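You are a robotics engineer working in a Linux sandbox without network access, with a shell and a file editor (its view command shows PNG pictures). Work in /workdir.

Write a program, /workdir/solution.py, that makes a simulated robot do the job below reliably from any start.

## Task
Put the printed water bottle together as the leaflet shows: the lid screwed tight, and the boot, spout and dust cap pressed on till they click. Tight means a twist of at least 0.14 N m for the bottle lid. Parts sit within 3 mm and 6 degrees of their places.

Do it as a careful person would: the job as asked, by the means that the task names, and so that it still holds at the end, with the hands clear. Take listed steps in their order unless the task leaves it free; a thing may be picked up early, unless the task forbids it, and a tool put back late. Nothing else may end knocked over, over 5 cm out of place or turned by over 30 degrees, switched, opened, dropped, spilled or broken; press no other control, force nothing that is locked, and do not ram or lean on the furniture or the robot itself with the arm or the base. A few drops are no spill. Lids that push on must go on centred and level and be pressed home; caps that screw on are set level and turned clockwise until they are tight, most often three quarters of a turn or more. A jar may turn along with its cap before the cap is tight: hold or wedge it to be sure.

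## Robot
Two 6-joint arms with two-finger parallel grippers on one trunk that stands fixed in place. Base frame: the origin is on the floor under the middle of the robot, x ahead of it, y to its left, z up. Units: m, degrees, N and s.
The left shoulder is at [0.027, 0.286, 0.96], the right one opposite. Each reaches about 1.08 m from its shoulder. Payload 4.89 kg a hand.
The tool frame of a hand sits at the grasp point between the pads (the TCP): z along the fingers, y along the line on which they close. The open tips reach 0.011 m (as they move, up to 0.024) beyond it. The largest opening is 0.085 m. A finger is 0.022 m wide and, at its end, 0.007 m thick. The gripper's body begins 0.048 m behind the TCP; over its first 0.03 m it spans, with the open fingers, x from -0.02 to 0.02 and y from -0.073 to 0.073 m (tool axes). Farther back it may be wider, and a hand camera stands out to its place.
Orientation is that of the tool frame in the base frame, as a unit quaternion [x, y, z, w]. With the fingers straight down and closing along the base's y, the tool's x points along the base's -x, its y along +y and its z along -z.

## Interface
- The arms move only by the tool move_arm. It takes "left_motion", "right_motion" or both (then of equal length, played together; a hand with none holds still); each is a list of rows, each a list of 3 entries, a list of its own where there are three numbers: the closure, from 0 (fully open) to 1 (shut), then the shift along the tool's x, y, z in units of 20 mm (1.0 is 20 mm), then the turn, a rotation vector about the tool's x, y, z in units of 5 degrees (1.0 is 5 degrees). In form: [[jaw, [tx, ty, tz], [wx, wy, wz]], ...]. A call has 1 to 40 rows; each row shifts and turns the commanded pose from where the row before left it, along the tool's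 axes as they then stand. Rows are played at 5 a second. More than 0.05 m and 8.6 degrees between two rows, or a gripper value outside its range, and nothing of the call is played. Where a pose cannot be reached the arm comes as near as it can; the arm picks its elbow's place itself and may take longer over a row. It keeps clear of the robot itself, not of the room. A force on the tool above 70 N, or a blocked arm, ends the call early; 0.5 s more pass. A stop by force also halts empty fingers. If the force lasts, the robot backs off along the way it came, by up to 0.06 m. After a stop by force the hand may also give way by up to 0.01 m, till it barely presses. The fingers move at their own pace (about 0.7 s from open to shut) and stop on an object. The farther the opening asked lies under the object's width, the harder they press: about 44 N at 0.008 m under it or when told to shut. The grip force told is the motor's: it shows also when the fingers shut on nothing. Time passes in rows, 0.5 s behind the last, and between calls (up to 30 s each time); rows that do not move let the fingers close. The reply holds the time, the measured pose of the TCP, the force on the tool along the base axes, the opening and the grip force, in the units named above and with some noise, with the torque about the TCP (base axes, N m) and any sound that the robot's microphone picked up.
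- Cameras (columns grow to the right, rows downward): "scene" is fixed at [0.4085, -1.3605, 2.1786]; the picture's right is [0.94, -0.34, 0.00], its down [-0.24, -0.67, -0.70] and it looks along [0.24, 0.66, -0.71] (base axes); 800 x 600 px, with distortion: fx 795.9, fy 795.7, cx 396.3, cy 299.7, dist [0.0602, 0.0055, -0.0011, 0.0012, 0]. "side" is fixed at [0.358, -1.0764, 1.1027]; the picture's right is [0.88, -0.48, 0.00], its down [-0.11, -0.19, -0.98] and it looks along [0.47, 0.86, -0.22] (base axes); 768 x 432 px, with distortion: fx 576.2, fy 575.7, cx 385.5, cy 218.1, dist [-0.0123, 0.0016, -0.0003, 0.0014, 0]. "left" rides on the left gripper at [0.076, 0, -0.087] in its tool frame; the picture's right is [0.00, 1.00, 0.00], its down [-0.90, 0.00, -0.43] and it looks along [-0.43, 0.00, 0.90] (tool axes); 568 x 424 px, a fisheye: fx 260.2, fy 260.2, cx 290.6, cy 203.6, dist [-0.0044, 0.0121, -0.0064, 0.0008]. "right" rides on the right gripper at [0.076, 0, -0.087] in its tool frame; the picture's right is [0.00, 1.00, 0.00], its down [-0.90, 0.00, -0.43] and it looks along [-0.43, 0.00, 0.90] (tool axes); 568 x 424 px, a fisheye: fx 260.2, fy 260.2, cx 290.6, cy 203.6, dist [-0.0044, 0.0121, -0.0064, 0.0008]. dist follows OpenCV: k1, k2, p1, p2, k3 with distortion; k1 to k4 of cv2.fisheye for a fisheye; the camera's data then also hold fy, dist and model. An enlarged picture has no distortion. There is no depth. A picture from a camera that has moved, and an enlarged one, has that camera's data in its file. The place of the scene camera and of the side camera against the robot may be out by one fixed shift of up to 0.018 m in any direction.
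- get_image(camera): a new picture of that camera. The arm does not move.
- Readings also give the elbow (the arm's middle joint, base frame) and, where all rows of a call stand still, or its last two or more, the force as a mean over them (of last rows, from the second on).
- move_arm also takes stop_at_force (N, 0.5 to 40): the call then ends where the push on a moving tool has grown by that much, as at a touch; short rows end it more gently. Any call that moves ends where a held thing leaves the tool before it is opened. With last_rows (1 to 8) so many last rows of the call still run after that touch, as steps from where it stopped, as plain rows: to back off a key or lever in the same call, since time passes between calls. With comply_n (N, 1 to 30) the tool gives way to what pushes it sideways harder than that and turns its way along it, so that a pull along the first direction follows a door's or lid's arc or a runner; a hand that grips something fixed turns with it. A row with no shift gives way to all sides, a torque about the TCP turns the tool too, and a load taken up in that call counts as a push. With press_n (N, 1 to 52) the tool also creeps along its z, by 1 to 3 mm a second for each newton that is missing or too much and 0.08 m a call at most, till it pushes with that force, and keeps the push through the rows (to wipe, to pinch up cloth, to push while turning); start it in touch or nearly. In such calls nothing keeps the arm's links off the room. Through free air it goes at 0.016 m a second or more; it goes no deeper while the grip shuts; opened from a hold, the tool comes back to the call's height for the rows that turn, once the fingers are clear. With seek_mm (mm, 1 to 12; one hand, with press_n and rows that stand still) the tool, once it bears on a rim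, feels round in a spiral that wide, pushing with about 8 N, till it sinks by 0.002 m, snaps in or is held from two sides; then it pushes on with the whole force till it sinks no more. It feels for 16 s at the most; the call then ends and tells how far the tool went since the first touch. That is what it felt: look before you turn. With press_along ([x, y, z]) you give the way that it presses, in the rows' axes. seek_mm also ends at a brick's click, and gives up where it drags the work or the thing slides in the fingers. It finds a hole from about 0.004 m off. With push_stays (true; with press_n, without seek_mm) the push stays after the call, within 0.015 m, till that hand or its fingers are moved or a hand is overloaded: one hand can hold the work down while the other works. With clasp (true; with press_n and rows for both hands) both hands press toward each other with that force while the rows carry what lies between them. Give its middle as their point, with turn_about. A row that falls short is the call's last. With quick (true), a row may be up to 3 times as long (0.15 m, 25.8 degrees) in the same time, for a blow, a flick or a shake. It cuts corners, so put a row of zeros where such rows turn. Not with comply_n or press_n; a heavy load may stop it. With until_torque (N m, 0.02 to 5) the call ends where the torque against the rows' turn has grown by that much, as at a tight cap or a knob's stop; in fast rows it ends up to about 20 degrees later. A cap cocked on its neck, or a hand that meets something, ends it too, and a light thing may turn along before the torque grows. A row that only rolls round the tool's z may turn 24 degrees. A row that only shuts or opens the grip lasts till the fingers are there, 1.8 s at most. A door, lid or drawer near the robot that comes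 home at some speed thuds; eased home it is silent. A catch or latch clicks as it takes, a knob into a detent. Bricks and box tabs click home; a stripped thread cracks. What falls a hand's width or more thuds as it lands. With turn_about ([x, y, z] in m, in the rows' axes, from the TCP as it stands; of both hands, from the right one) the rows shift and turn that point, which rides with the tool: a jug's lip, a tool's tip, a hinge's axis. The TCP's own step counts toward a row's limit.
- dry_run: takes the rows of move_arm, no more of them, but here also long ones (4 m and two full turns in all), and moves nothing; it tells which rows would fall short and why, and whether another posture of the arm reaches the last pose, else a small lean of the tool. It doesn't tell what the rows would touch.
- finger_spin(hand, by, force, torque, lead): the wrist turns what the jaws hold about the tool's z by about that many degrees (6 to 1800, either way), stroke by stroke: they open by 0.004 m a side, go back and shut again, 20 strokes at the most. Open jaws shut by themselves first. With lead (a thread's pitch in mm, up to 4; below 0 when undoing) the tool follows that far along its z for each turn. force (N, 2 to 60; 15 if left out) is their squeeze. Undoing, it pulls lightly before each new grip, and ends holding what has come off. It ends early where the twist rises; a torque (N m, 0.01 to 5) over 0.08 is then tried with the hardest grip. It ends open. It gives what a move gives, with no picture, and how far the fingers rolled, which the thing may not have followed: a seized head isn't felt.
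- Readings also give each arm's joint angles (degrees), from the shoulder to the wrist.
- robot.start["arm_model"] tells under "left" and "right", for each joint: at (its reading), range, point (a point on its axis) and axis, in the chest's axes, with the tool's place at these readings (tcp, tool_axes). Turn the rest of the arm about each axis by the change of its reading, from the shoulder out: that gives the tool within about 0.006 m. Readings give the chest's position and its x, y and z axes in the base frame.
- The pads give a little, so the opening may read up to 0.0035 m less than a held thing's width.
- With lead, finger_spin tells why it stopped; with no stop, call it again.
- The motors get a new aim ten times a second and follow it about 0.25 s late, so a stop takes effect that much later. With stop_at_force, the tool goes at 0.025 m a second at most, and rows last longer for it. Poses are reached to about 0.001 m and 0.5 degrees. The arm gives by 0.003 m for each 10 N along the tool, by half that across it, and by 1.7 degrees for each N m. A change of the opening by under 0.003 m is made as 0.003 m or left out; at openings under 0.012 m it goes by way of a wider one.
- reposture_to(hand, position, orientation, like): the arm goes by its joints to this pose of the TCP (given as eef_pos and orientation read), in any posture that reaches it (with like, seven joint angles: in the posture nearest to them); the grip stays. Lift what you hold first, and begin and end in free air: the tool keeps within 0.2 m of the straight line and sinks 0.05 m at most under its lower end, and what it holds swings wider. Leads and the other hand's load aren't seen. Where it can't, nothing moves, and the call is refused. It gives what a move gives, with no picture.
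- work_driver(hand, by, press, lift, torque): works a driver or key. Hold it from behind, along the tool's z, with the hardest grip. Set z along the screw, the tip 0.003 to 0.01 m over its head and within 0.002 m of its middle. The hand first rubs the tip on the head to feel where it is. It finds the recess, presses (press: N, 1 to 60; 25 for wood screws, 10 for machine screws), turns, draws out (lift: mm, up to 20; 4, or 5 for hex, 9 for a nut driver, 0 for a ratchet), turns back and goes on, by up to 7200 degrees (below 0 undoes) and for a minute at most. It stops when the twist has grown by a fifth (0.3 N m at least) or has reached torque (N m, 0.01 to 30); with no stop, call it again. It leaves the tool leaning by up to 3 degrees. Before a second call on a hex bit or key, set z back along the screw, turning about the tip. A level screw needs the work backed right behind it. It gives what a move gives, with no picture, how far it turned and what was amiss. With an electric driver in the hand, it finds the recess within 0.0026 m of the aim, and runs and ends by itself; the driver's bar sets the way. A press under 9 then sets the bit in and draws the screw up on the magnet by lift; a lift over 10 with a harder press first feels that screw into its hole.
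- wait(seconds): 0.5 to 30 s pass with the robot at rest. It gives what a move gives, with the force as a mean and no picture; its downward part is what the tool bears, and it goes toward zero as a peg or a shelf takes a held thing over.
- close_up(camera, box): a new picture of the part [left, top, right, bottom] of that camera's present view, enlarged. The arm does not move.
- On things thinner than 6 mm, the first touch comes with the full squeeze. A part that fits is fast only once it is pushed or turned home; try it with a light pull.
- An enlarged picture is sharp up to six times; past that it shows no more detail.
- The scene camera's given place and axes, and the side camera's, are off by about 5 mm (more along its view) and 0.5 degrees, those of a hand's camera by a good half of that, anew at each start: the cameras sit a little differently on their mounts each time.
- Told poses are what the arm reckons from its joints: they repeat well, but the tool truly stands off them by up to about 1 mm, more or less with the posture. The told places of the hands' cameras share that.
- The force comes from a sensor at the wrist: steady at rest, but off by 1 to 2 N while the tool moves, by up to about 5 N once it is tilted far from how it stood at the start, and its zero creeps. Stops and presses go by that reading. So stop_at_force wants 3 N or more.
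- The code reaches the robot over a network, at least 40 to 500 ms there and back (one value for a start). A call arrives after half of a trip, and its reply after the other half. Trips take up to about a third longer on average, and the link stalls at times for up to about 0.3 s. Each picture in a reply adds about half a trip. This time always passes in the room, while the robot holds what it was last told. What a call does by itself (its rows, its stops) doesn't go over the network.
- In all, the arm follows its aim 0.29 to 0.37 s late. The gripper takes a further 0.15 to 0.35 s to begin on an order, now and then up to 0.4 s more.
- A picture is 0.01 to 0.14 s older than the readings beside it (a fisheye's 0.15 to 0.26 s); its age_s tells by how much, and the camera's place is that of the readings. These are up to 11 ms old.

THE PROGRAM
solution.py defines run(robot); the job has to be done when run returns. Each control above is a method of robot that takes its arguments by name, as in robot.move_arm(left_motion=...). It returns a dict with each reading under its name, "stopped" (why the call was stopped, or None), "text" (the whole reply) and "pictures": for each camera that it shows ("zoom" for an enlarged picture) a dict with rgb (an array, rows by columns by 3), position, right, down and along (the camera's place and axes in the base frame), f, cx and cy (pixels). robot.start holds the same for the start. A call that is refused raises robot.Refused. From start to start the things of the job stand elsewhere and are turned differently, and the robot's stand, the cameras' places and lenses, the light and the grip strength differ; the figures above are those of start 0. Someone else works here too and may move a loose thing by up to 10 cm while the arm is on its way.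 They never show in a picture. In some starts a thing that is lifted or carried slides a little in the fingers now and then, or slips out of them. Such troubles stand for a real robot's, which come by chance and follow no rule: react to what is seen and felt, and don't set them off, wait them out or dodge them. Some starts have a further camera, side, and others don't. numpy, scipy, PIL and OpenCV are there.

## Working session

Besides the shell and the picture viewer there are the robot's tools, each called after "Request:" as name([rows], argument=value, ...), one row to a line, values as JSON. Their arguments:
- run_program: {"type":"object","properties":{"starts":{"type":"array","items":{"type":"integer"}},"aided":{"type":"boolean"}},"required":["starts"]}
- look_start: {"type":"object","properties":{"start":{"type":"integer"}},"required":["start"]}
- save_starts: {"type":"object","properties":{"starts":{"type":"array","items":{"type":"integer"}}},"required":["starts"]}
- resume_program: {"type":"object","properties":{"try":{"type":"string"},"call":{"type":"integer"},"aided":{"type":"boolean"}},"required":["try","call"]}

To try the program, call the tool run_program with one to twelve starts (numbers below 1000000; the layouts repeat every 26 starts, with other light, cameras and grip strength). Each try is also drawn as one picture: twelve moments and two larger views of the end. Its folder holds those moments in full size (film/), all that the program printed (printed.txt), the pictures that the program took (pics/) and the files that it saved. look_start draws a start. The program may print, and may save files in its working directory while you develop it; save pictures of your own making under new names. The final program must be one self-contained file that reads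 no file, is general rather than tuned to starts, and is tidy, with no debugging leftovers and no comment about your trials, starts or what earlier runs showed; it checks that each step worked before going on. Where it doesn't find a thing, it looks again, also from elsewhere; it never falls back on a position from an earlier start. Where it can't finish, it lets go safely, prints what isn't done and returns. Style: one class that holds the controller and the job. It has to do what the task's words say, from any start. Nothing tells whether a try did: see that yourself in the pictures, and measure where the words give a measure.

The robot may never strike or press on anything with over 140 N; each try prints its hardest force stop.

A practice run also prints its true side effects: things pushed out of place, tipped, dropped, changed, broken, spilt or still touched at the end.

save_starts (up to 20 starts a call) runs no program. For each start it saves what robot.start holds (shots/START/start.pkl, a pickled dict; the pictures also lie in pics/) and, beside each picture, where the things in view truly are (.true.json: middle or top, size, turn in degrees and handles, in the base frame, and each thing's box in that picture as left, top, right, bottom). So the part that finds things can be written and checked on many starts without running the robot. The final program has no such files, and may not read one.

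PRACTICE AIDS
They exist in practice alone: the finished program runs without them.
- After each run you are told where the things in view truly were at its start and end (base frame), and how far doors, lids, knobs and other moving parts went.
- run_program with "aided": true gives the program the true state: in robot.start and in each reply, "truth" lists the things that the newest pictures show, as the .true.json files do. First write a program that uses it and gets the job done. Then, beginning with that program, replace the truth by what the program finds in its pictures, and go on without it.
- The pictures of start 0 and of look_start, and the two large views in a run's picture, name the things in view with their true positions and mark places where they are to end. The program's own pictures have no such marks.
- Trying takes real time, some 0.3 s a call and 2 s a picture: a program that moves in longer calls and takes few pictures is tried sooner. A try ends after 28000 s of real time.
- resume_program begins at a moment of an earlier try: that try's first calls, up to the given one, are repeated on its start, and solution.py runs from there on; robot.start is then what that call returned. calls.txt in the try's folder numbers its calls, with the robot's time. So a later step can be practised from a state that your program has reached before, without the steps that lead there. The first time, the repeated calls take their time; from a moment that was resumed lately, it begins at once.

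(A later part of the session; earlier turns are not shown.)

View /workdir/m1.png

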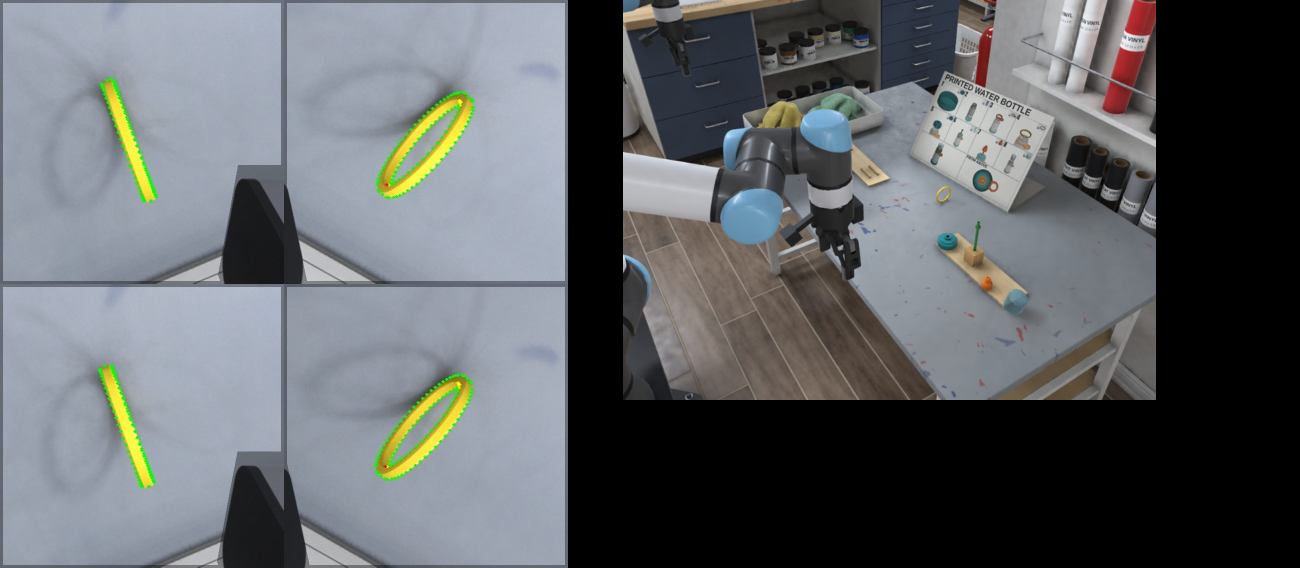

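```bash
cd /workdir && ls && wc -l src/* && cat src/b_parts.py
```

```text
build.sh
dev
m1.png
old
pics
runs
shots
solution.py
src
start0
summ.py
tmp
   77 src/a_geometry.py
  153 src/b_parts.py
  266 src/c_sight.py
  103 src/d_arms.py
  805 src/e_job.py
 1404 total


# ---------------------------------------------------------------- the parts

def shape(name, colour, patch, *corners):
    """A body of revolution, from the corners (radius, height in mm) of its section.

    patch is about how much of its colour shows, in square mm.
    """
    section = np.array(corners + corners[:1]) * MM
    radius, height = section.max(0)
    return Rec(name=name, colour=colour, patch=patch * MM ** 2, section=section, radius=radius, girth=radius,
               height=height)


def cylinder(name, radius, height):
    return shape(name, None, 0, (0, 0), (radius, 0), (radius, height), (0, height))


BOOT = shape("boot", "teal", 3400, (0, 0), (29.9, 0), (31.44, 2.2), (31.44, 18.7), (30.8, 19.8), (29.4, 19.8),
             (28.3, 17.5), (28.3, 3.8), (0, 3.8))
BOTTLE = shape("bottle", "print", 150, (0, 0), (26.1, 0), (28.16, 3.7), (28.4, 98), (27.1, 99.7), (22.3, 99.7),
               (22.3, 119), (19.56, 123.75), (19.56, 10), (0, 10))
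LOOP = shape("carry loop", "orange", 1200, (23.3, 0), (27.6, 0), (27.6, 8.06), (23.3, 8.06))
RING = shape("sealing ring", "yellow", 700, (24, 0), (26.2, 0), (27.04, 1), (27.04, 4.2), (26.2, 5.2), (24, 5.2),
             (23.1, 4.2), (23.1, 1))
LID = shape("lid", "teal", 2800, (23.1, 0), (27.35, 0), (27.38, 15.2), (26.47, 16.2), (21, 16.2), (21, 19.2),
            (20, 20.2), (9, 20.2), (9, 26.2), (8, 27.2), (5.5, 27.2), (4.4, 26.2), (4.4, 13.15), (23.1, 13.15))
STRAW = shape("straw", "green", 600, (2.5, 0), (3.6, 0), (3.6, 118), (6.95, 118), (6.95, 121), (3.55, 121),
              (3.55, 135), (2.5, 135))
SPOUT = shape("spout", "orange", 700, (9.5, 0), (13.45, 0), (13.41, 13.24), (8, 17.1), (7.2, 29.1), (5.5, 31.15),
              (1.95, 31.15), (1.95, 24), (9.5, 12))
CAP = shape("dust cap", "blue", 2200, (0, 0), (23.9, 0), (23.9, 34.6), (22.2, 40.4), (17.3, 43.5), (0, 43.5))
MOUTH = shape("bottle's mouth", "dark", 0, (0, 123.6), (19.56, 123.6), (19.56, 123.75), (0, 123.75))
PARTS = (BOOT, BOTTLE, LOOP, RING, LID, STRAW, SPOUT, CAP)
CLICKING = (BOTTLE, SPOUT, CAP)
LOOP.girth = 55 * MM                            # with its eye
EYE_OUT, EYE_RADIUS = 40 * MM, 11.7 * MM
PITCH = 4 * MM
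BOARD = 8 * MM
BLOCK = cylinder("straw block", 25, 44)
TOTE = cylinder("tote", 10000, 70)              # these two are so wide that they stand for walls
LEAFLET = cylinder("leaflet", 10000, 300)


def seating(part, on, seat, rim, entered):
    """Where a part goes: the part that guides it, and heights of its bottom over the bench in mm.

    It is home at seat, begins to be guided at rim, and has found its way in once under entered.
    """
    part.on, part.seat, part.rim, part.entered = on, seat * MM, rim * MM, entered * MM


seating(BOOT, None, 0, 0, 0)
seating(BOTTLE, BOOT, 4, 20, 12)
seating(MOUTH, BOOT, 4, 20, 12)
seating(LOOP, MOUTH, 104, 128, 122)
seating(RING, MOUTH, 112, 128, 130)
seating(LID, MOUTH, 117, 128, 126.7)
seating(STRAW, LID, 26, 144, 120)
seating(SPOUT, LID, 137, 144, 146)
seating(CAP, LID, 133, 137, 139)


def grips(height, depths, width, opening, ask, tilts, wall=0):
    """Ways to hold a part at this height of it, all in mm.

    The fingertips reach one of the depths beyond that place, and the fingers lean against the
    part's axis by one of the tilts (degrees). wall is the radius of a wall that is pinched.
    """
    ways = []
    for tilt in tilts:
        axis = turn(-LEFT * np.radians(tilt)) @ -UP
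        for rank, depth in enumerate(depths):
            for aside in {wall, -wall}:
                tip = UP * tip_reach(width * MM)
                ways.append(Rec(base=tip + (LEFT * aside - UP * depth - axis * height) * MM, axis=axis, tilt=tilt,
                                pivot=tip - UP * 5 * MM, rank=rank, width=width * MM, opening=opening * MM,
                                ask=ask * MM))
    return ways


def tip_reach(width):
    """How far the fingertips reach beyond the TCP at this opening."""
    return np.sqrt(0.057 ** 2 - (width / 2 - 0.006) ** 2) - 0.0326


ANY_TILT = range(-165, 181, 15)
BOOT.grips = (grips(15, (7,), 3.5, 28, 0, (0, 10, -10, 20, -20), wall=29.3)
              + grips(9, (4, 1), 62, 82, 46, (tilt for tilt in ANY_TILT if abs(tilt) > 30)))
BOTTLE.grips = (grips(112, (10,), 44.6, 66, 34, (0,))
                + grips(85, (16, 10, 5), 56.5, 78, 46, (tilt for tilt in ANY_TILT if 0 < abs(tilt) < 120)))
LOOP.grips = grips(5, (3.8, 2.4), 55, 70, 51.5, (0, 8, -8, 20, -20))
RING.grips = grips(3.5, (2.2, 1), 6, 20, 0, (0, 8, -8, 20, -20), wall=23.7)
LID.grips = grips(10, (6, 4, 1.5), 55, 72, 45, ANY_TILT)
STRAW.grips = grips(128, (6,), 7, 24, 0, (0,)) + [
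    grip for tilt, depth in ((-60, -1.5), (-75, 1.5), (-90, 3.5))
    for grip in grips(70, (depth, depth - 1.5), 7, 24, 0, (tilt,))]
SPOUT.grips = grips(8, (5.5, 3.5, 1), 26.8, 42, 13, ANY_TILT)
CAP.grips = grips(20, (12, 7, 2), 47, 64, 41, ANY_TILT)

# How much a pixel has each colour, from the logs of green/red and blue/green against the bench's.
COLOURS = {
    "teal": lambda a, b: ramp(a, 0.35, 0.75) * ramp(b, -0.5, -0.25) * ramp(b, 0.5, 0.3),
    "orange": lambda a, b: ramp(a, -0.3, -0.55) * ramp(b, -0.3, -0.6),
    "yellow": lambda a, b: ramp(b, -0.6, -1.0) * ramp(a, -0.5, -0.35) * ramp(a, 0.3, 0.1),
    "green": lambda a, b: ramp(a, 0.2, 0.5) * ramp(b, -0.2, -0.45),
    "blue": lambda a, b: ramp(a, 0.05, 0.2) * ramp(a, 0.7, 0.5) * ramp(b, -0.2, -0.05) * ramp(b - a, 0.1, 0),
    "print": lambda a, b: ramp(a, 0.15, 0.3) * ramp(b, -0.02, 0.08),
    "wood": lambda a, b: ramp(a, -0.03, -0.1) * ramp(a, -0.6, -0.45) * ramp(b, -0.1, -0.2),
    "dark": lambda a, b: 0 * a,
}
# Weights of the logs of red, green and blue that set off grey and see-through parts from what lies behind them.
TINTS = {"print": (0, 0, 3), "dark": (0, -1.2, 0), "green": (-2, 4, -2), "blue": (-4, 0, 4)}


def pose_of(part, base, axis=UP):
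    """A part with the middle of its bottom at base."""
    return Rec(part=part, base=base, axis=axis, middle=base + axis * part.height / 2)


def from_tool(pose, place, axes):
    return pose_of(pose.part, place + axes @ pose.base, axes @ pose.axis)


def tool_pose(held, base, axis, side):
    """Where the tool is when what it holds lies at base along axis, with the fingers closing along side."""
    axes = frame(axis, side) @ frame(held.axis, LEFT).T
    return base - axes @ held.base, axes


def half_height(part, axis):
    """About how high the middle of a part lies above what it rests on."""
    return abs(axis[2]) * part.height / 2 + np.hypot(*axis[:2]) * part.radius


def lowest(pose):
    radii, heights = pose.part.section.T
    return pose.base[2] + (heights * pose.axis[2] - radii * np.hypot(*pose.axis[:2])).min()


def distance(pose, points):
    """At least how far the points lie from a part; below 0 inside it."""
    along = (points - pose.middle) @ pose.axis
    across = np.sqrt(np.maximum(((points - pose.middle) ** 2).sum(1) - along ** 2, 0))
    return np.maximum(across - pose.part.girth, np.abs(along) - pose.part.height / 2)


def skin(pose):
    """Points on the cylinder round a part."""
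    around = heading(np.arange(0, 360, 20)) @ frame(pose.axis).T * pose.part.girth
    heights = np.linspace(0, pose.part.height, int(pose.part.height / 0.015) + 2)
    return (pose.base + heights[:, None, None] * pose.axis + around).reshape(-1, 3)
```

```bash
cd /workdir && sed -n 1,420p src/e_job.py
```

```text
# ---------------------------------------------------------------- the job

CELL = 4 * MM                                   # of the map of the bench
CELLS = np.stack(np.meshgrid(np.arange(0.5, 1.15, CELL), np.arange(-0.85, 0.7, CELL), [0]), -1)[:, :, 0]
WORK_SPOT = np.array([0.75, 0, 0])              # both arms reach about here from all sides
SAFE = 0.195                                    # nothing loose stands this high on the bench
STAND_OFF = 0.055
CLEARANCE = 0.024                               # of a load on its way
PUSHES = (14, 26, 38, 50)                       # N
TWIST = 0.35                                    # N m; the lid is tight from 0.14 on
PECKS = np.array([(0, 0), (2, 0), (-2, 0), (0, 1.8), (0, -1.8), (4, 0), (-4, 0)]) * MM


class Assembler:
    """The controller of the two arms, and the job.

    A step that fails raises RuntimeError; the part is then looked for anew and tried again.
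    """

    def __init__(self, robot):
        self.robot, self.state = robot, robot.start
        self.arms = [read_arm(robot.start, name) for name in ("left", "right")]
        self.table = 0.74                       # a bench's usual height, till this one is measured
        self.boards = self.seen = np.zeros(CELLS.shape[:2], bool)
        self.edge = np.zeros(3)                 # how far out the parts lie; the tote and the leaflet stand beyond
        self.blocks = []                        # the straw's stand
        self.guesses = {}                       # by name, where each loose part may be, the likeliest first
        self.mounted, self.foot = [], None      # the parts that are together, and where they stand
        self.held = self.grip = None            # the part in the hand, in the tool's frame, and how it is held
        self.clicks, self.tight = 0, False      # how many parts have clicked home, and whether the lid is tight
        self.forced = False                     # whether the present part has had the full push
        self.doubt = 0                          # how much chance goes into the choice of a grip
        self.random = np.random.default_rng(0)

    # ------------------------------------------------------------ moving

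    def call(self, control, **arguments):
        """Works a control of the robot, and listens for parts that click home or pop off."""
        try:
            reply = getattr(self.robot, control)(**arguments)
        except self.robot.Refused as refusal:
            raise RuntimeError(f"the robot refused a move ({refusal})") from None
        heard = str(reply.get("heard"))
        self.clicks += heard.count("snap") - heard.count("pop")
        return reply

    def reading(self, name):
        return np.array(self.state[f"{self.arm.name}_{name}"])

    def pose(self):
        return self.reading("eef_pos"), Rotation.from_quat(self.reading("orientation")).as_matrix()

    def joints(self):
        return np.radians(self.reading("joint angles"))[self.arm.used]

    def play(self, rows, rest=0, **options):
        """Plays shifts and turns, then rows at rest. Tells why they were stopped, if they were."""
        jaw = float(np.clip(1 - self.arm.opening / WIDE, 0, 1))
        rows = [[jaw, (shift / 0.02).tolist(), (np.degrees(swing) / 5).tolist()]
                for shift, swing in rows + [(STILL, STILL)] * rest]
        for first in range(0, len(rows), 40):
            self.state = self.call("move_arm", **{self.arm.name + "_motion": rows[first:first + 40]}, **options)
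            stopped = self.state["stopped"] or ""
            if self.held and ("left the tool" in stopped or self.reading("width") < self.grip.ask + MM):
                self.note_slip()
            if stopped:
                return stopped
        return None

    def note_slip(self):
        """Expects the part under the hand, on the stack or the bench, and ends the step."""
        pose, self.held = from_tool(self.held, *self.pose()), None
        part, below = pose.part, flat(pose.middle) + UP * self.table
        self.guesses[part.name] = [pose_of(part, below)]
        if self.mounted and length(below - self.foot) < 0.03:
            self.guesses[part.name].insert(0, pose_of(part, self.foot + UP * part.seat))
        raise RuntimeError(f"the {part.name} slipped out of the fingers")

    def set_jaws(self, opening):
        self.arm.opening = opening
        self.play([], rest=1)

    def line(self, place, axes, step=0.03, **options):
        start, start_axes = self.pose()
        swing = turn_vector(start_axes.T @ axes)
        count = int(max(length(place - start) / step, length(swing) / np.radians(8))) + 1
        poses = [(start + (place - start) * share, start_axes @ turn(swing * share))
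                 for share in np.linspace(0, 1, count + 1)]
        return self.play(rows_between(poses), **options)

    def settle(self, place, axes):
        """Brings the tool to a pose close by, as exactly as the joints allow."""
        for _ in range(3):
            if length(flat(place - self.pose()[0])) < 0.35 * MM:
                break
            self.line(place, axes, rest=1)

    def feel(self, place, axes, step=0.002):
        """Goes toward a pose till a second touch bears out the first. Tells whether the tool met something."""
        for _ in range(4):
            before = self.pose()[0]
            if not self.line(place, axes, step, stop_at_force=4):
                return False
            if length(self.pose()[0] - before) < 1.2 * MM:
                break
        return True

    def back_off(self, far=STAND_OFF):
        place, axes = self.pose()
        self.line(*self.within_reach(place - axes[:, 2] * far, axes))

    def within_reach(self, place, axes):
        """The pose, drawn toward the shoulder as far as the arm needs."""
        for shift in np.arange(0, 0.3, 0.005):
            nearer = place + unit(flat(self.arm.point[0] - place)) * shift
            if inverse(self.arm, nearer, axes) is not None:
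                return nearer, axes
        raise RuntimeError("a place is out of reach")

    def homeward(self, place):
        """The heading from a place to the shoulder."""
        return np.degrees(np.arctan2(*(self.arm.point[0] - place)[1::-1]))

    def stack(self):
        return [pose_of(part, self.foot + UP * part.seat) for part in self.mounted]

    def things(self, but=None):
        """All that the hand has to keep clear of."""
        corner = flat(self.edge) + UP * self.table
        walls = [pose_of(TOTE, corner + LEFT * (0.05 + TOTE.radius)),
                 pose_of(LEAFLET, corner + AHEAD * (0.1 + LEAFLET.radius))] if self.edge.any() else []
        loose = [poses[0] for poses in self.guesses.values() if poses]
        return [thing for thing in walls + self.blocks + self.stack() + loose if thing.part is not but]

    def floor(self, points):
        """The height of the bench, or of a board on it, under the points."""
        return self.table + BOARD * pick(self.boards, (points - CELLS[0, 0])[..., :2] / CELL)

    def gaps(self, joints, body, things):
        """How far the wrist and the points of a body on the tool stay above the bench, and from the things."""
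        place, axes, places = forward(self.arm, joints)
        points = np.vstack([place + body @ axes.T, places[3:]])
        bulk = np.append(np.zeros(len(body)), [0.06] * 3)
        beside = [(distance(thing, points) - bulk).min() for thing in things]
        return (points[:, 2] - bulk - self.floor(points)).min(), min([1] + beside)

    def sunk(self, way, body, things):
        """The way, lowered all along as far as it stays clear, so that what slips from the hand doesn't fall far."""
        start, room = self.pose()[0], self.gaps(self.joints(), body, things)[1] - 2 * MM
        columns = [[joints] for joints in way]
        for column in columns:
            place, axes, _ = forward(self.arm, column[0])
            wanted = CLEARANCE, np.clip(room + length(flat(place - start)) / 4, 2 * MM, CLEARANCE)
            for depth in np.arange(0.005, 0.3, 0.005):
                joints = inverse(self.arm, place - UP * depth, axes)
                if joints is None or np.less(self.gaps(joints, body, things), wanted).any():
                    break
                column.append(joints)
        return [column[min(map(len, columns[max(i - 1, 0):i + 2])) - 1] for i, column in enumerate(columns)]

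    def route(self, place, axes, low):
        """A clear way to a pose, high over everything or else as low as can be. A load goes slowly.

        Gives the poses that lead to above the place, those that lead down to it, and whether the way is tight.
        """
        arm, pace = self.arm, 1 / 3 if self.held else 1
        body = np.vstack([hand_points(arm.opening), *([skin(self.held)] if self.held else [])])
        ends = [(end, tool, end[2] + (body @ tool[2]).min()) for end, tool in (self.pose(), (place, axes))]
        things, routes, start, goal = self.things(), [], self.joints(), inverse(arm, place, axes)
        if goal is None:
            raise RuntimeError("a place is out of reach")
        for height in (0.04, 0.08, 0.12, 0.16, 0.2) if low else (SAFE, SAFE + 0.05):
            level = max(self.table + height, ends[0][2] if self.held else 0)
            up, over = (inverse(arm, *self.within_reach(end + UP * max(0, level - bottom), tool))
                        for end, tool, bottom in ends)
            gaps = np.array([min(self.gaps(joints, body, things))
                             for joints in joint_path(arm, [start, up, over, goal], 1) or [goal]])
            routes.append((((1 - np.minimum(gaps / 0.03, 1)) ** 2).sum() + 2 * height, gaps.min(), [up, over]))
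            if gaps.min() > 0.03:
                break
        _, gap, way = min(routes, key=lambda route: route[0])
        if self.held:
            way = self.sunk(way[:1] + joint_path(arm, way, pace), body, things)
        across = joint_path(arm, [start, *way], pace)
        path = across + joint_path(arm, [way[-1], goal], pace)
        poses = [forward(arm, joints)[:2] for joints in path[:-1]] + [(place, axes)]
        return poses[:len(across)], poses[len(across):], gap <= 0

    def travel(self, place, axes, low=False, may_land=False):
        """Goes to a pose, feeling its way where it is tight and as it comes down. Tells whether it landed early."""
        across, descent, tight = self.route(place, axes, low or bool(self.held))
        if across and self.play(rows_between([self.pose(), *across]), rest=0 if descent else 2,
                                **({"stop_at_force": 8} if tight else {})):
            raise RuntimeError("the arm met something on its way")
        landed = descent and self.play(rows_between([self.pose(), *descent]), rest=2, stop_at_force=8)
        if length(self.pose()[0] - place) > 0.01 and not (landed and may_land):
            raise RuntimeError("the arm didn't get to its place")
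        return landed

    def park(self):
        self.arm.opening = WIDE
        self.travel(np.array([0.5, 1.2 * self.arm.point[0, 1], self.table + 0.3]), down(180))

    def use(self, arm):
        if arm is not self.arm:
            self.park()
            self.arm = arm

    def other_arm(self):
        return self.arms[self.arm is self.arms[0]]

    # ------------------------------------------------------------ looking

    def snap(self, target, radius):
        """An enlarged view round a place, from the hand's camera."""
        arm, (place, axes) = self.arm, self.pose()
        ray = ((target - place) @ axes - arm.eye) @ arm.mount
        spot = arm.centre + arm.f * unit(ray[:2]) * np.arctan2(length(ray[:2]), ray[2])
        spot = np.clip(spot, 20, np.array(arm.size) - 20)
        half = max(47, arm.f * np.arcsin(min(0.7, radius / length(ray))))
        box = np.round([*np.maximum(spot - half, 0), *np.minimum(spot + half, arm.size)]).astype(int)
        shot = self.call("close_up", camera=arm.name, box=box.tolist())["pictures"]["zoom"]
        image = cv2.GaussianBlur(shot["rgb"].astype(np.float32), (0, 0), 0.9)
        if arm.white is None:
            arm.white = np.median(image.reshape(-1, 3), 0)
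        view = corrected(Rec(hand=arm.name, place=place, tool=axes, eye=np.array(shot["position"]),
                             axes=frame(shot["along"], np.array(shot["right"])), f=shot["f"],
                             centre=np.array([shot["cx"], shot["cy"]]), image=image, white=arm.white, maps={},
                             things=self.blocks + self.stack()), arm.fix)
        mask = np.pad(np.ones(np.subtract(image.shape[:2], 12), np.uint8), 6)
        for points in hand_boxes(round(self.reading("width") / MM))[:7]:
            corners = np.clip(project(view, place + points @ axes.T), -9999, 9999).astype(np.int32)
            cv2.fillConvexPoly(mask, cv2.convexHull(corners), 0)
        view.open = mask > 0
        return view

    def survey(self, parts):
        """Looks over the whole bench with both hands, maps the boards and notes where the parts may be."""
        views, x = [], 0.8 - 0.07 * self.random.random() * min(self.doubt, 1)
        for arm in (self.arm, self.other_arm()):
            self.use(arm)
            arm.opening = WIDE
            for y in (0.06, 0.24, 0.42) if arm.name == "left" else (-0.08, -0.26, -0.44, -0.62):
                self.travel(np.array([x, y, self.table + 0.3]), down(180))
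                views.append(self.snap(np.array([x, y, self.table]), 0.2))
        pixels = [project(view, CELLS + UP * (self.table + BOARD / 2)) for view in views]
        seen = sum(pick(view.open, spots) for view, spots in zip(views, pixels))
        wood = sum(pick(colour_map(view, "wood") * view.open, spots) for view, spots in zip(views, pixels))
        wood = cv2.morphologyEx((wood > 0.4 * seen).astype(np.uint8), cv2.MORPH_OPEN, np.ones((5, 5)))
        self.seen, self.boards = seen > 0, cv2.dilate(wood, np.ones((3, 3))) > 0
        found = [pose for part in parts for pose in candidates(part, views, self.table, 5) if self.is_likely(pose)]
        for part in parts:
            self.guesses[part.name] = [
                pose for pose in found if pose.part is part and not any(
                    other.part.colour == part.colour and other.share > pose.share
                    and length(other.middle - pose.middle) < 0.025 for other in found)]
            for pose in self.guesses[part.name][:1]:
                self.note_surroundings(pose)

    def note_surroundings(self, pose):
        """Notes what a part's place tells of the things round it."""
        self.edge = np.maximum(self.edge, pose.middle)
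        if pose.part is STRAW and pose.axis[2] > 0.9 and not self.on_stack(pose):
            self.blocks = [pose_of(BLOCK, flat(pose.middle) + UP * (self.table + BOARD))]

    def is_likely(self, pose):
        """Whether a pose seen from afar is worth a closer look, and isn't that of a part already in place."""
        return pose.share > 0.15 and 0.55 < pose.middle[0] < 1.08 and not (self.mounted and self.on_stack(pose))

    def look(self, guess, again=True):
        """The exact pose of a part near where it is guessed to be, seen from several sides; None if it isn't there."""
        part, views = guess.part, []
        far = [length(flat(guess.middle - arm.point[0])) - 0.07 * (arm is self.arm and self.on_stack(guess))
               for arm in self.arms]
        self.use(self.arms[np.argmin(far + 0.1 * min(self.doubt, 2) * self.random.random(2))])
        self.arm.opening = WIDE
        above = flat(guess.middle) + UP * (self.table + SAFE + 0.012)
        loose = not self.arm.calibrated
        for offset in (-35, 35, 90, -90):
            self.travel(*self.within_reach(above, down(self.homeward(above) + offset)))
            views.append(self.snap(guess.middle, max(part.girth, part.height / 2) + 0.025))
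            if len(views) > 1:
                pose = refine(guess, views, loose)
                if pose.share < 0.75 or angle(pose.axis, UP) > 5:
                    others = candidates(part, views, lowest(guess), 2)
                    pose = best_of([pose, *(refine(other, views, loose) for other in others)])
                sunken = not loose and lowest(pose) < self.table - 0.009
                if pose.share > (0.55 if len(views) < 4 else 0.4) and not sunken:
                    if again and length(pose.middle - guess.middle) > 0.018:
                        return self.look(pose, again=False)
                    pose = changed(self.right_way_up(pose, views), views=views)
                    return self.level_camera(pose) if loose and part is BOOT and self.foot is not None else pose
                if not patches(part, views, lowest(guess)):
                    break
        return None

    def right_way_up(self, seen, views):
        """Some parts look much the same either way up, and are therefore tried the other way as well.

        The straw's collar stands out of its silhouette, the boot shows far more edges with its hollow up, and
        the cap rests on something only one way up.
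        """
        def merit(pose):
            if part is STRAW:
                return pose.share
            if part is BOOT:
                return pose.score * (1 - 0.13 * pose.axis[2])
            astray = max(self.table - lowest(pose), lowest(pose) - self.floor(skin(pose)).max(), 2 * MM) - 2 * MM
            return pose.score + 10 * MM * pose.axis[2] - 12 * astray * (not self.on_stack(pose))

        part = seen.part
        if part not in (BOOT, STRAW, CAP) or (part is STRAW and seen.axis[2] > 0.9):
            return seen
        twin = pose_of(part, seen.base + seen.axis * (part.height - 7 * MM * (part is CAP)), -seen.axis)
        return max(seen, refine(twin, views, not self.arm.calibrated), key=merit)

    def level_camera(self, boot):
        """A camera that isn't calibrated yet misjudges heights. The boot, resting on the bench, shows by how much."""
        error = np.clip(lowest(boot) - self.floor(boot.middle), -0.015, 0.015)
        self.arm.fix = self.arm.fix + np.append(UP * error, STILL)
        return changed(boot, base=boot.base - UP * error, middle=boot.middle - UP * error)

    def look_about(self, guess):
        """Looks for a part where it is guessed to be, and then round that place."""
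        pose = self.look(guess)
        if pose is None:
            for other in candidates(guess.part, [self.snap(guess.middle, 0.2)], lowest(guess), 2):
                if pose is None and self.is_likely(other) and length(other.middle - guess.middle) > 0.012:
                    pose = self.look(other)
        return pose

    def locate(self, part):
        """Finds a part: where it was last seen or put, else anywhere on the bench."""
        for _ in range(4):
            for guess in self.guesses.get(part.name, [])[:3]:
                pose = self.look_about(guess)
                if pose:
                    for name, others in self.guesses.items():
                        self.guesses[name] = [other for other in others if distance(pose, other.middle[None]) > 0.01]
                    self.guesses[part.name] = [pose]
                    self.note_surroundings(pose)
                    return pose
            self.survey([part])
            self.doubt += 0.5
        raise LookupError(f"the {part.name} can't be found")

    def choose_work_spot(self):
        """Finds a free place for the job, and feels how high the bench is there."""
        self.table = lowest(self.locate(BOOT))
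        spot = self.free_spots(None, WORK_SPOT, self.arms)[0]
        self.arm.opening = 0
        place, axes = spot + UP * tip_reach(0), down(self.homeward(spot))
        self.travel(place + UP * 0.015, axes)
        if not self.feel(place - UP * 0.02, axes):
            raise RuntimeError("the bench isn't where it seems to be")
        self.table = self.pose()[0][2] - tip_reach(0)
        self.back_off()
        self.foot = flat(self.free_spots(BOOT, WORK_SPOT, self.arms)[0]) + UP * self.table

    def calibrate(self):
        """Measures how the hand's camera sits on its mount, from views all round the boot."""
        views, self.arm.opening = [], WIDE
        for yaw, tilt, height in ((130, 0, 0.05), (70, 20, 0.08), (60, 0, 0.2), (0, 0, 0.05), (-70, -20, 0.08),
                                  (-110, 0, 0.2)):
            axes = down(self.homeward(self.foot) + yaw) @ turn(LEFT * np.radians(tilt))
            self.travel(*self.within_reach(self.foot - axes[:, 2] * height, axes), low=True)
            views.append(self.snap(self.foot + UP * BOOT.height / 2, 0.048))
        boot = fit(BOOT, self.foot, UP, views, (10, 7, 4, 2.5, 1.5, 1, 0.7), 1.5 * MM, (0.05, 0.05, 1e-5, 0.01), True)
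        if boot.share < 0.55:
            raise RuntimeError("the boot isn't where it was put")
        self.arm.fix, self.arm.calibrated, self.foot = self.arm.fix + boot.fix, True, boot.base

    def measure_held(self):
        """Measures how the part lies in the hand. Tells how far it has slid down between the pads."""
        part, grip = self.held.part, self.grip
        if part is BOOT or self.reading("width") < grip.width - 4 * MM:     # rubber that is squeezed out of shape
            return 0
        view = self.snap(from_tool(self.held, *self.pose()).middle, max(part.radius, part.height / 2) + 0.016)
        view = changed(view, eye=(view.eye - view.place) @ view.tool, axes=view.tool.T @ view.axes, things=[])
        pose = fit_in_hand(self.held, grip, view)
        if pose.share > 0.3:
            self.held = pose
        pinched = (grip.pivot - grip.base) @ grip.axis
        return (grip.base - self.held.base + (grip.axis - self.held.axis) * pinched) @ view.tool[2]

    # ------------------------------------------------------------ picking up and putting down

    def free_spots(self, part, near, arms, shun=None):
        """Places on the bare bench that these arms reach at ease, well away from a shunned one, the best first."""
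        taken = self.boards | ~self.seen
        cells = CELLS + UP * self.table
        for thing in self.things(but=part):
            spread = thing.part.girth + thing.part.height / 2 * length(flat(thing.axis))
            taken |= (length(flat(cells - thing.middle)) < spread) & (not self.on_stack(thing))
        room = cv2.distanceTransform((~taken).astype(np.uint8), cv2.DIST_L2, 5) * CELL
        cost = length(flat(cells - near)) + 10 * np.maximum(0.085 - room, 0) + 10 * np.maximum(0.71 - cells[..., 0], 0)
        cost += 10 * np.maximum(np.max([length(flat(cells - arm.point[0])) for arm in arms], 0) - 0.82, 0)
        if shun is not None:
            cost += 10 * np.maximum(0.17 - length(flat(cells - shun)), 0)
        spots = []
        for _ in range(3):
            spots.append(cells[np.unravel_index(np.argmin(cost), cost.shape)])
            cost += length(cells - spots[-1]) < 0.06
        return spots

    def plan_put(self, part, held, opening, spots):
        """How to put a held part down as upright as can be, as (cost, the tool's pose); or None."""
        body = np.vstack([hand_points(opening), hand_points(min(2 * part.radius, opening))])
        things, plans = self.things(but=part), []
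        rights_itself = 0.85 * np.degrees(np.arctan2(part.radius, part.height / 2)) - 6
        for lean in (lean for lean in (0, 12, 25, 45, 55, 90) if lean == 90 or lean < rights_itself):
            for rank, spot in enumerate(spots):
                for yaw in range(-150, 180, 30):
                    side = heading(self.homeward(spot) + yaw - 90)
                    axis = turn(side * np.radians(np.copysign(lean, -held.axis[0]))) @ UP
                    base = spot - flat(axis) * part.height / 2
                    base = base + UP * (self.table - lowest(pose_of(part, base, axis)))
```

```bash
cd /workdir && sed -n 420,805p src/e_job.py
```

```text
                    base = base + UP * (self.table - lowest(pose_of(part, base, axis)))
                    place, axes = tool_pose(held, base, axis, side)
                    joints = inverse(self.arm, place, axes)
                    if joints is None or inverse(self.arm, place + UP * 0.04 - axes[:, 2] * STAND_OFF, axes) is None:
                        continue
                    above, beside = self.gaps(joints, body, things)
                    drop = max(0, 0.5 * MM - above)
                    if drop < 6 * MM and beside > 0.01:
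                        cost = lean / 15 + drop / (5 * MM) + (angle(axes[:, 2], -UP) / 60) ** 2 + rank * 0.3
                        cost += ramp(beside, 0.04, 0.01) + 0.5 * abs(joints[5]) / np.pi
                        plans.append((cost - 0.5 * axis @ heading(self.homeward(spot)), (place + UP * drop, axes)))
                if plans:
                    return min(plans, key=lambda plan: plan[0])
        return None

    def put_spots(self, pose):
        if pose.part is BOOT:
            return [self.foot]
        return self.free_spots(pose.part, (2 * pose.middle + self.foot) / 3, [self.arm], shun=self.foot)

    def is_final(self, part, grip):
        """Whether a part that is held so can go straight to its seat."""
        return part is STRAW or (part is not BOOT and grip.tilt == 0)

    def plan_grip(self, pose):
        """The best grip on a part, and the direction in which the fingers close on it; None if there is no room.

        At a pinch the fingers may brush other things aside, but they keep well away from the bottle. As a last
        resort a grip will do that only fetches the part, as it lies, to a freer place.
        """
        part, things, spots = pose.part, self.things(but=pose.part), self.put_spots(pose)
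        level = np.cross(UP, pose.axis) if length(flat(pose.axis)) > 0.02 else AHEAD
        sides = heading(np.arange(0, 360, 15)) @ frame(pose.axis, level).T
        if part is LOOP:
            sides = sides[np.abs(sides @ eye_heading(pose, pose.views)) < 0.45]
        best, least = (np.inf, None, None), 0 if self.on_stack(pose) else 0.008 if self.by_stack(pose) else -0.01
        for grip in sorted(part.grips, key=lambda grip: (abs(grip.tilt), grip.rank)):
            final = self.is_final(part, grip)
            fixed = 3 * (not final) + abs(grip.tilt) / 90 + 0.5 * grip.rank
            body, options = np.vstack([hand_points(grip.opening), hand_points(grip.width)]), []
            for side in sides if fixed < best[0] else ():
                place, axes = tool_pose(grip, pose.base, pose.axis, side)
                tilt = angle(axes[:, 2], -UP)
                if tilt > 70 or (body @ axes[2]).min() + place[2] < lowest(pose) + 0.5 * MM:
                    continue
                way = [inverse(self.arm, place + shift, axes)
                       for shift in (STILL, -axes[:, 2] * 0.025, -axes[:, 2] * STAND_OFF, UP * STAND_OFF)]
                if any(joints is None for joints in way):
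                    continue
                above, beside = np.min([self.gaps(joints, body, things) for joints in way[:3]], 0)
                if above > 0 and beside > least:
                    wrist = abs(way[0][5])
                    cost = fixed + 4 * ramp(beside, 0.015, 0) ** 2 + 20 * ramp(beside, 0, -0.01)
                    cost += (tilt / 60) ** 2 + 2 * abs(side[2])
                    cost += 0.4 * wrist / np.pi + ramp(wrist, 2.7, 3) + self.doubt * self.random.random()
                    options.append((cost, side))
            if options:
                cost, side = min(options, key=lambda option: option[0])
                if not final and cost < best[0]:
                    cost += (self.plan_put(part, grip, grip.opening, spots) or [30])[0]
                best = min(best, (cost, grip, side), key=lambda option: option[0])
        return best[1:]

    def grasp(self, pose):
        part = pose.part
        plumb = UP * np.copysign(1, pose.axis[2])
        if angle(pose.axis, plumb) < 5 and part is not STRAW:
            pose = changed(pose, axis=plumb, base=pose.middle - plumb * part.height / 2)
        grip, side = self.plan_grip(pose)
        if grip is None:
            if self.by_stack(pose):
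                self.shift_stack(pose.middle)
            raise RuntimeError(f"there was no room for the fingers at the {part.name}")
        place, axes = tool_pose(grip, pose.base, pose.axis, side)
        self.arm.opening = grip.opening
        self.travel(place - axes[:, 2] * STAND_OFF, axes)
        view = self.snap(pose.middle, max(part.radius, part.height / 2) + 0.012)
        again = fit(part, pose.base, pose.axis, [view], (4, 3, 2, 1.5), give=(2 * MM, 2 * MM, 0.3 * MM, 0.5))
        if again.share < 0.4 * pose.share:
            raise RuntimeError(f"the {part.name} has been moved")
        if self.arm.calibrated:
            place = place + again.middle - pose.middle
        self.line(place, axes, step=0.005, stop_at_force=4)
        if length(self.pose()[0] - place) > 3 * MM:
            self.back_off()
            raise RuntimeError(f"the fingers met something at the {part.name}")
        self.set_jaws(grip.ask)
        if not grip.ask + 1.2 * MM < self.reading("width") < grip.width + 4 * MM:
            self.set_jaws(grip.opening)
            self.back_off()
            raise RuntimeError(f"the fingers missed the {part.name}")
        self.held, self.grip, self.guesses[part.name] = pose_of(part, grip.base, grip.axis), grip, []

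    def lift(self):
        """Lifts the held part straight out of what it rests in or on. One that slides meanwhile is set back."""
        place, axes = self.pose()
        resting = from_tool(self.held, place, axes)
        self.line(place + UP * (STAND_OFF if resting.part is STRAW else 0.03), axes, step=0.008, rest=1)
        if self.measure_held() > 0.01 and self.doubt < 2:
            self.line(place, axes, step=0.004, stop_at_force=4)
            self.let_go(resting)
            raise RuntimeError(f"the {resting.part.name} slid in the fingers")

    def let_go(self, guess):
        """Opens the fingers and draws them away; the part is then expected at the guess."""
        self.held, self.guesses[guess.part.name] = None, [guess]
        self.set_jaws(self.grip.opening)
        self.back_off()

    def put_down(self):
        part, (place, axes) = self.held.part, self.pose()
        pose = from_tool(self.held, place, axes)
        spots = self.put_spots(pose)
        as_it_is = place + spots[0] - flat(pose.middle) - UP * lowest(pose), axes
        plan = self.plan_put(part, self.held, self.grip.opening, spots)
        place, axes = plan[1] if plan else self.within_reach(*as_it_is)
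        if not self.travel(place + UP * 0.025, axes, may_land=True):
            self.line(place - UP * 0.012, axes, step=0.004, stop_at_force=4)
        pose = from_tool(self.held, *self.pose())
        self.let_go(pose if angle(pose.axis, UP) > 60 else pose_of(part, flat(pose.base) + UP * lowest(pose)))

    # ------------------------------------------------------------ putting together

    def on_stack(self, pose):
        return self.foot is not None and length(flat(pose.middle - self.foot)) < 0.012

    def by_stack(self, pose):
        return BOTTLE in self.mounted and 0.012 <= length(flat(pose.middle - self.foot)) < 0.14

    def clicks_due(self):
        """How many more clicks must be heard for all parts up to the present one to be home."""
        return sum(part in CLICKING for part in PARTS[:len(self.mounted) + 1]) - self.clicks

    def over_seat(self, pose):
        """How far a part stands above the height at which it belongs."""
        return pose.middle[2] - self.table - pose.part.seat - pose.part.height / 2

    def is_guided(self, pose):
        """Whether a part sits so deep in or on the stack that it shows where that stands."""
        part = pose.part
        if angle(pose.axis, UP) > 8 or part in (BOOT, STRAW):
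            return False
        if part is BOTTLE:
            return self.clicks_due() <= 0
        return -6 * MM < self.over_seat(pose) < min(part.entered, part.rim - MM) - part.seat

    def is_home(self, pose):
        part, over = pose.part, self.over_seat(pose)
        if part is BOOT:
            return length(flat(pose.base - self.foot)) < 0.03 and angle(pose.axis, UP) < 8
        if not self.on_stack(pose) or over < -6 * MM or angle(pose.axis, UP) > 12:
            return False
        if part in CLICKING:
            return over < (5 * MM if self.clicks_due() <= 0 else 2 * MM if self.forced else -1)
        return over < 2.5 * MM and (self.tight or part is not LID)

    def aim(self):
        """Measures the held part and, looking past it, its seat. Gives the direction in which the fingers close."""
        part, views = self.held.part, []
        top = max(thing.part.seat + thing.part.height for thing in self.stack())
        hover, home = self.foot + UP * (top + (0.025 if part is BOTTLE else 0.016)), self.homeward(self.foot)
        for offset in (0, 60, -60, 120, -120, 180):
            sides = heading(home + offset - 90 + np.array([-30, 30]))
            if all(inverse(self.arm, *tool_pose(self.held, hover, UP, side)) is not None for side in sides):
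                break
        for side in sorted(sides, key=lambda side: -side @ self.pose()[1][:, 1]):
            aside = 0.04 * (side if self.grip.tilt else np.cross(side, UP))
            self.travel(*self.within_reach(*tool_pose(self.held, hover + aside, UP, side)))
            views.append(self.snap(self.foot + UP * part.rim, 0.042))
        self.measure_held()
        for view in views:
            view.things.append(from_tool(self.held, view.place, view.tool))
        guide = fit(part.on, self.foot + UP * part.on.seat, UP, views, (8, 6, 4, 2.5, 1.5, 1, 1), 1.5 * MM,
                    give=(0.01, 0.01, 0.5 * MM, 0.05))
        if guide.share < (0.3 if self.grip.tilt else 0.45):     # a level hand sees the seat only edge-on
            raise RuntimeError(f"the {part.on.name} isn't where it was")
        self.foot = flat(guide.base) + UP * self.table
        self.line(*tool_pose(self.held, flat(self.foot) + UP * hover[2], UP, side), step=0.015)
        return side

    def lower(self, side):
        """Lowers the held part, and where it meets the rim tries a little aside. Tells whether it found its way in."""
        part, hover = self.held.part, self.pose()
        above, axes = tool_pose(self.held, self.foot + UP * (part.rim + 4 * MM), UP, side)
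        for along, across in PECKS:
            place = above + np.cross(side, UP) * along + side * across
            if not self.line(place, axes, step=0.004, rest=1, stop_at_force=4):
                self.settle(place, axes)
            self.feel(flat(self.pose()[0]) + UP * (place[2] - part.rim + part.seat - 7 * MM), axes)
            if from_tool(self.held, *self.pose()).base[2] - self.table < part.entered:
                return True
            self.line(place, axes)
        self.line(*hover)
        return False

    def press(self, squarely):
        """Pushes straight down, ever harder, till the click. A part that is pushed squarely cannot slide away."""
        along = (-UP @ self.pose()[1]).tolist()
        for force in PUSHES:
            if self.clicks_due() > 0:
                self.play([], rest=7, press_n=force, press_along=along)
        self.play([], rest=4, press_n=2, press_along=along)
        self.forced = squarely

    def seat(self):
        """Sets the held part onto the stack, and presses it on if it is one that clicks."""
        part = self.held.part
        if not any(self.lower(self.aim()) for _ in range(3)):
            raise RuntimeError(f"the {part.name} doesn't go in")
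        if part in CLICKING:
            self.press(squarely=part is BOTTLE)
        self.let_go(pose_of(part, self.foot + UP * (part.entered - 2 * MM if part is LID else part.seat)))

    def push_home(self, pose):
        """Presses with the shut fingers on the top of a part that sits on the stack."""
        self.arm.opening = 0
        place = pose.base + pose.axis * pose.part.height + UP * tip_reach(0)
        axes = down(self.homeward(place))
        self.travel(place + UP * 0.02, axes)
        if self.line(place - UP * 0.006, axes, step=0.002, stop_at_force=4):
            self.press(squarely=True)
        self.back_off()

    def ease_down(self, pose):
        """Frees a ring that hangs askew on the neck: centres it, and pushes it down with both fingertips."""
        part, home = pose.part, self.homeward(self.foot)
        axes = down(home + (np.degrees(np.arctan2(*pose.axis[1::-1])) - home) % 180 - 90)
        above = self.foot + UP * (part.rim + 0.012 + tip_reach(0.05))
        self.arm.opening = 0.075
        self.travel(above, axes)
        if part is RING:
            level = max(lowest(pose), self.table + part.seat + 2 * MM)
            self.line(flat(above) + UP * (level + tip_reach(0.055)), axes, step=0.004, stop_at_force=4)
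            self.set_jaws(2 * part.radius + MM)
            self.set_jaws(0.075)
            self.line(above, axes, rest=1)
        self.set_jaws(0.047)
        self.line(self.foot + UP * (part.seat + part.height + tip_reach(0.047)), axes, step=0.002, stop_at_force=8)
        self.set_jaws(0.075)
        self.back_off()

    def hold_bottle(self):
        """Takes the bottle by its body from the front, with the camera below, out of the other hand's way."""
        toward, dip = -heading(self.homeward(self.foot)), np.radians(20)
        place, axes = self.foot + UP * 0.086 - toward * 0.012, frame(toward * np.cos(dip) - UP * np.sin(dip), -UP)
        self.arm.opening = WIDE
        self.travel(place - toward * 0.075, axes)
        self.line(place, axes, step=0.005, stop_at_force=5)
        self.set_jaws(2 * BOTTLE.radius - 0.01)
        if abs(self.reading("width") - 2 * BOTTLE.radius) > 5 * MM:
            raise RuntimeError("the fingers missed the bottle")

    def release_bottle(self):
        self.set_jaws(WIDE)
        place, axes = self.pose()
        self.line(place - unit(flat(axes[:, 2])) * 0.075, axes, step=0.015)

    def shift_stack(self, fallen):
        """Slides the bottle to a free place, away from a part that has fallen beside it."""
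        shift = self.free_spots(None, 2 * self.foot - fallen, self.arms, shun=fallen)[0] - self.foot
        try:
            self.hold_bottle()
            place, axes = self.pose()
            self.line(place + shift, axes, step=0.008, rest=2)
            self.foot = self.foot + flat(self.pose()[0] - place)
        finally:
            self.release_bottle()

    def spin_lid(self, pose):
        """Turns the lid tight. One that went tight above its seat is cocked, and is undone instead."""
        self.grasp(pose)
        way, self.held, self.guesses[LID.name] = -1 if self.tight else 1, None, [pose]
        for _ in range(1 if self.tight else 3):
            self.state = self.call("finger_spin", hand=self.arm.name, by=900 * way, force=30, torque=TWIST,
                                   lead=PITCH / MM * way)
            self.tight = way > 0 and "rose to the torque" in str(self.state["stopped"])
            if self.tight:
                break
        self.let_go(pose_of(LID, self.foot + UP * LID.seat))

    def screw(self, pose):
        """One hand holds the bottle while the other turns the lid."""
        turner, holder = self.arm, self.other_arm()
        self.use(holder)
        try:
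            self.hold_bottle()
            self.arm = turner
            self.spin_lid(pose)
        finally:
            self.use(holder)
            self.release_bottle()

    def work_on(self, pose):
        """Takes a part one step nearer to its seat."""
        part = pose.part
        on_rim = part is not BOOT and self.on_stack(pose) and part.seat + self.over_seat(pose) < part.rim + 6 * MM
        entered = on_rim and part.seat + self.over_seat(pose) < part.entered + MM
        started = entered and angle(pose.axis, UP) < 8
        if (on_rim and part is RING) or (entered and part is LOOP):
            self.ease_down(pose)
        elif started and part is LID:
            self.screw(pose)
        elif started and part is BOTTLE and not self.forced:
            self.grasp(pose)
            self.press(squarely=True)
            self.let_go(pose)
        elif started and part in CLICKING and (not self.forced or self.clicks_due() <= 0):
            self.push_home(pose)
        else:
            self.grasp(pose)
            self.lift()
            if self.is_final(part, self.grip):
                self.seat()
            else:
                self.put_down()
                self.doubt += 0.25

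    def check_stack(self):
        """Makes sure of where the stack stands. A boot that was moved away is brought back."""
        part = [part for part in self.mounted if part in (BOOT, BOTTLE, LID)][-1]
        if part is BOOT and length(flat(self.locate(BOTTLE).base - self.foot)) < BOTTLE.radius:
            return                              # the bottle is in the boot, and hides it
        pose = self.look_about(pose_of(part, self.foot + UP * part.seat))
        if part is BOOT and not (pose and self.is_home(pose)):
            self.mounted, self.guesses[BOOT.name] = [], [pose] if pose else []
        elif pose and angle(pose.axis, UP) < 8:
            self.foot = flat(pose.middle) + UP * self.table

    def advance(self):
        """Does the next step of the job."""
        part = PARTS[len(self.mounted)]
        if self.foot is None:
            self.use(self.other_arm())
            self.survey(PARTS)
            self.choose_work_spot()
        elif self.mounted and not all(arm.calibrated for arm in self.arms):
            self.use(self.other_arm() if self.arm.calibrated else self.arm)
            self.calibrate()
            if self.other_arm().calibrated:
                self.survey(PARTS[1:])
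                self.locate(STRAW)              # it stands tall among the other parts
        else:
            pose = self.locate(part)
            if self.is_guided(pose) or (part is BOOT and self.is_home(pose)):
                self.foot = flat(pose.middle) + UP * self.table
            if self.is_home(pose):
                self.clicks += self.clicks_due() if part in CLICKING else 0
                self.mounted, self.guesses[part.name] = self.mounted + [part], []
                self.doubt, self.forced = 0, False
            else:
                self.work_on(pose)

    def assemble(self):
        steps, unsure = dict.fromkeys(range(len(PARTS)), 0), False
        while len(self.mounted) < len(PARTS):
            steps[len(self.mounted)] += 1
            if steps[len(self.mounted)] > 24:
                raise LookupError(f"the {PARTS[len(self.mounted)].name} doesn't get to its place")
            try:
                if self.held:
                    self.measure_held()
                    self.put_down()
                if unsure and self.mounted:
                    self.check_stack()
                unsure = False
                self.advance()
            except RuntimeError as trouble:
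                print(f"{trouble}; trying again")
                self.doubt, unsure = self.doubt + 0.5, True

    def run(self):
        try:
            self.assemble()
            print("The bottle is put together.")
        except LookupError as trouble:
            print(f"Not done: {', '.join(part.name for part in PARTS if part not in self.mounted)}; {trouble}.")
        try:
            if self.held:
                self.put_down()
            self.park()
        except RuntimeError as trouble:
            print(f"The arm stays where it is: {trouble}.")


def run(robot):
    Assembler(robot).run()
```

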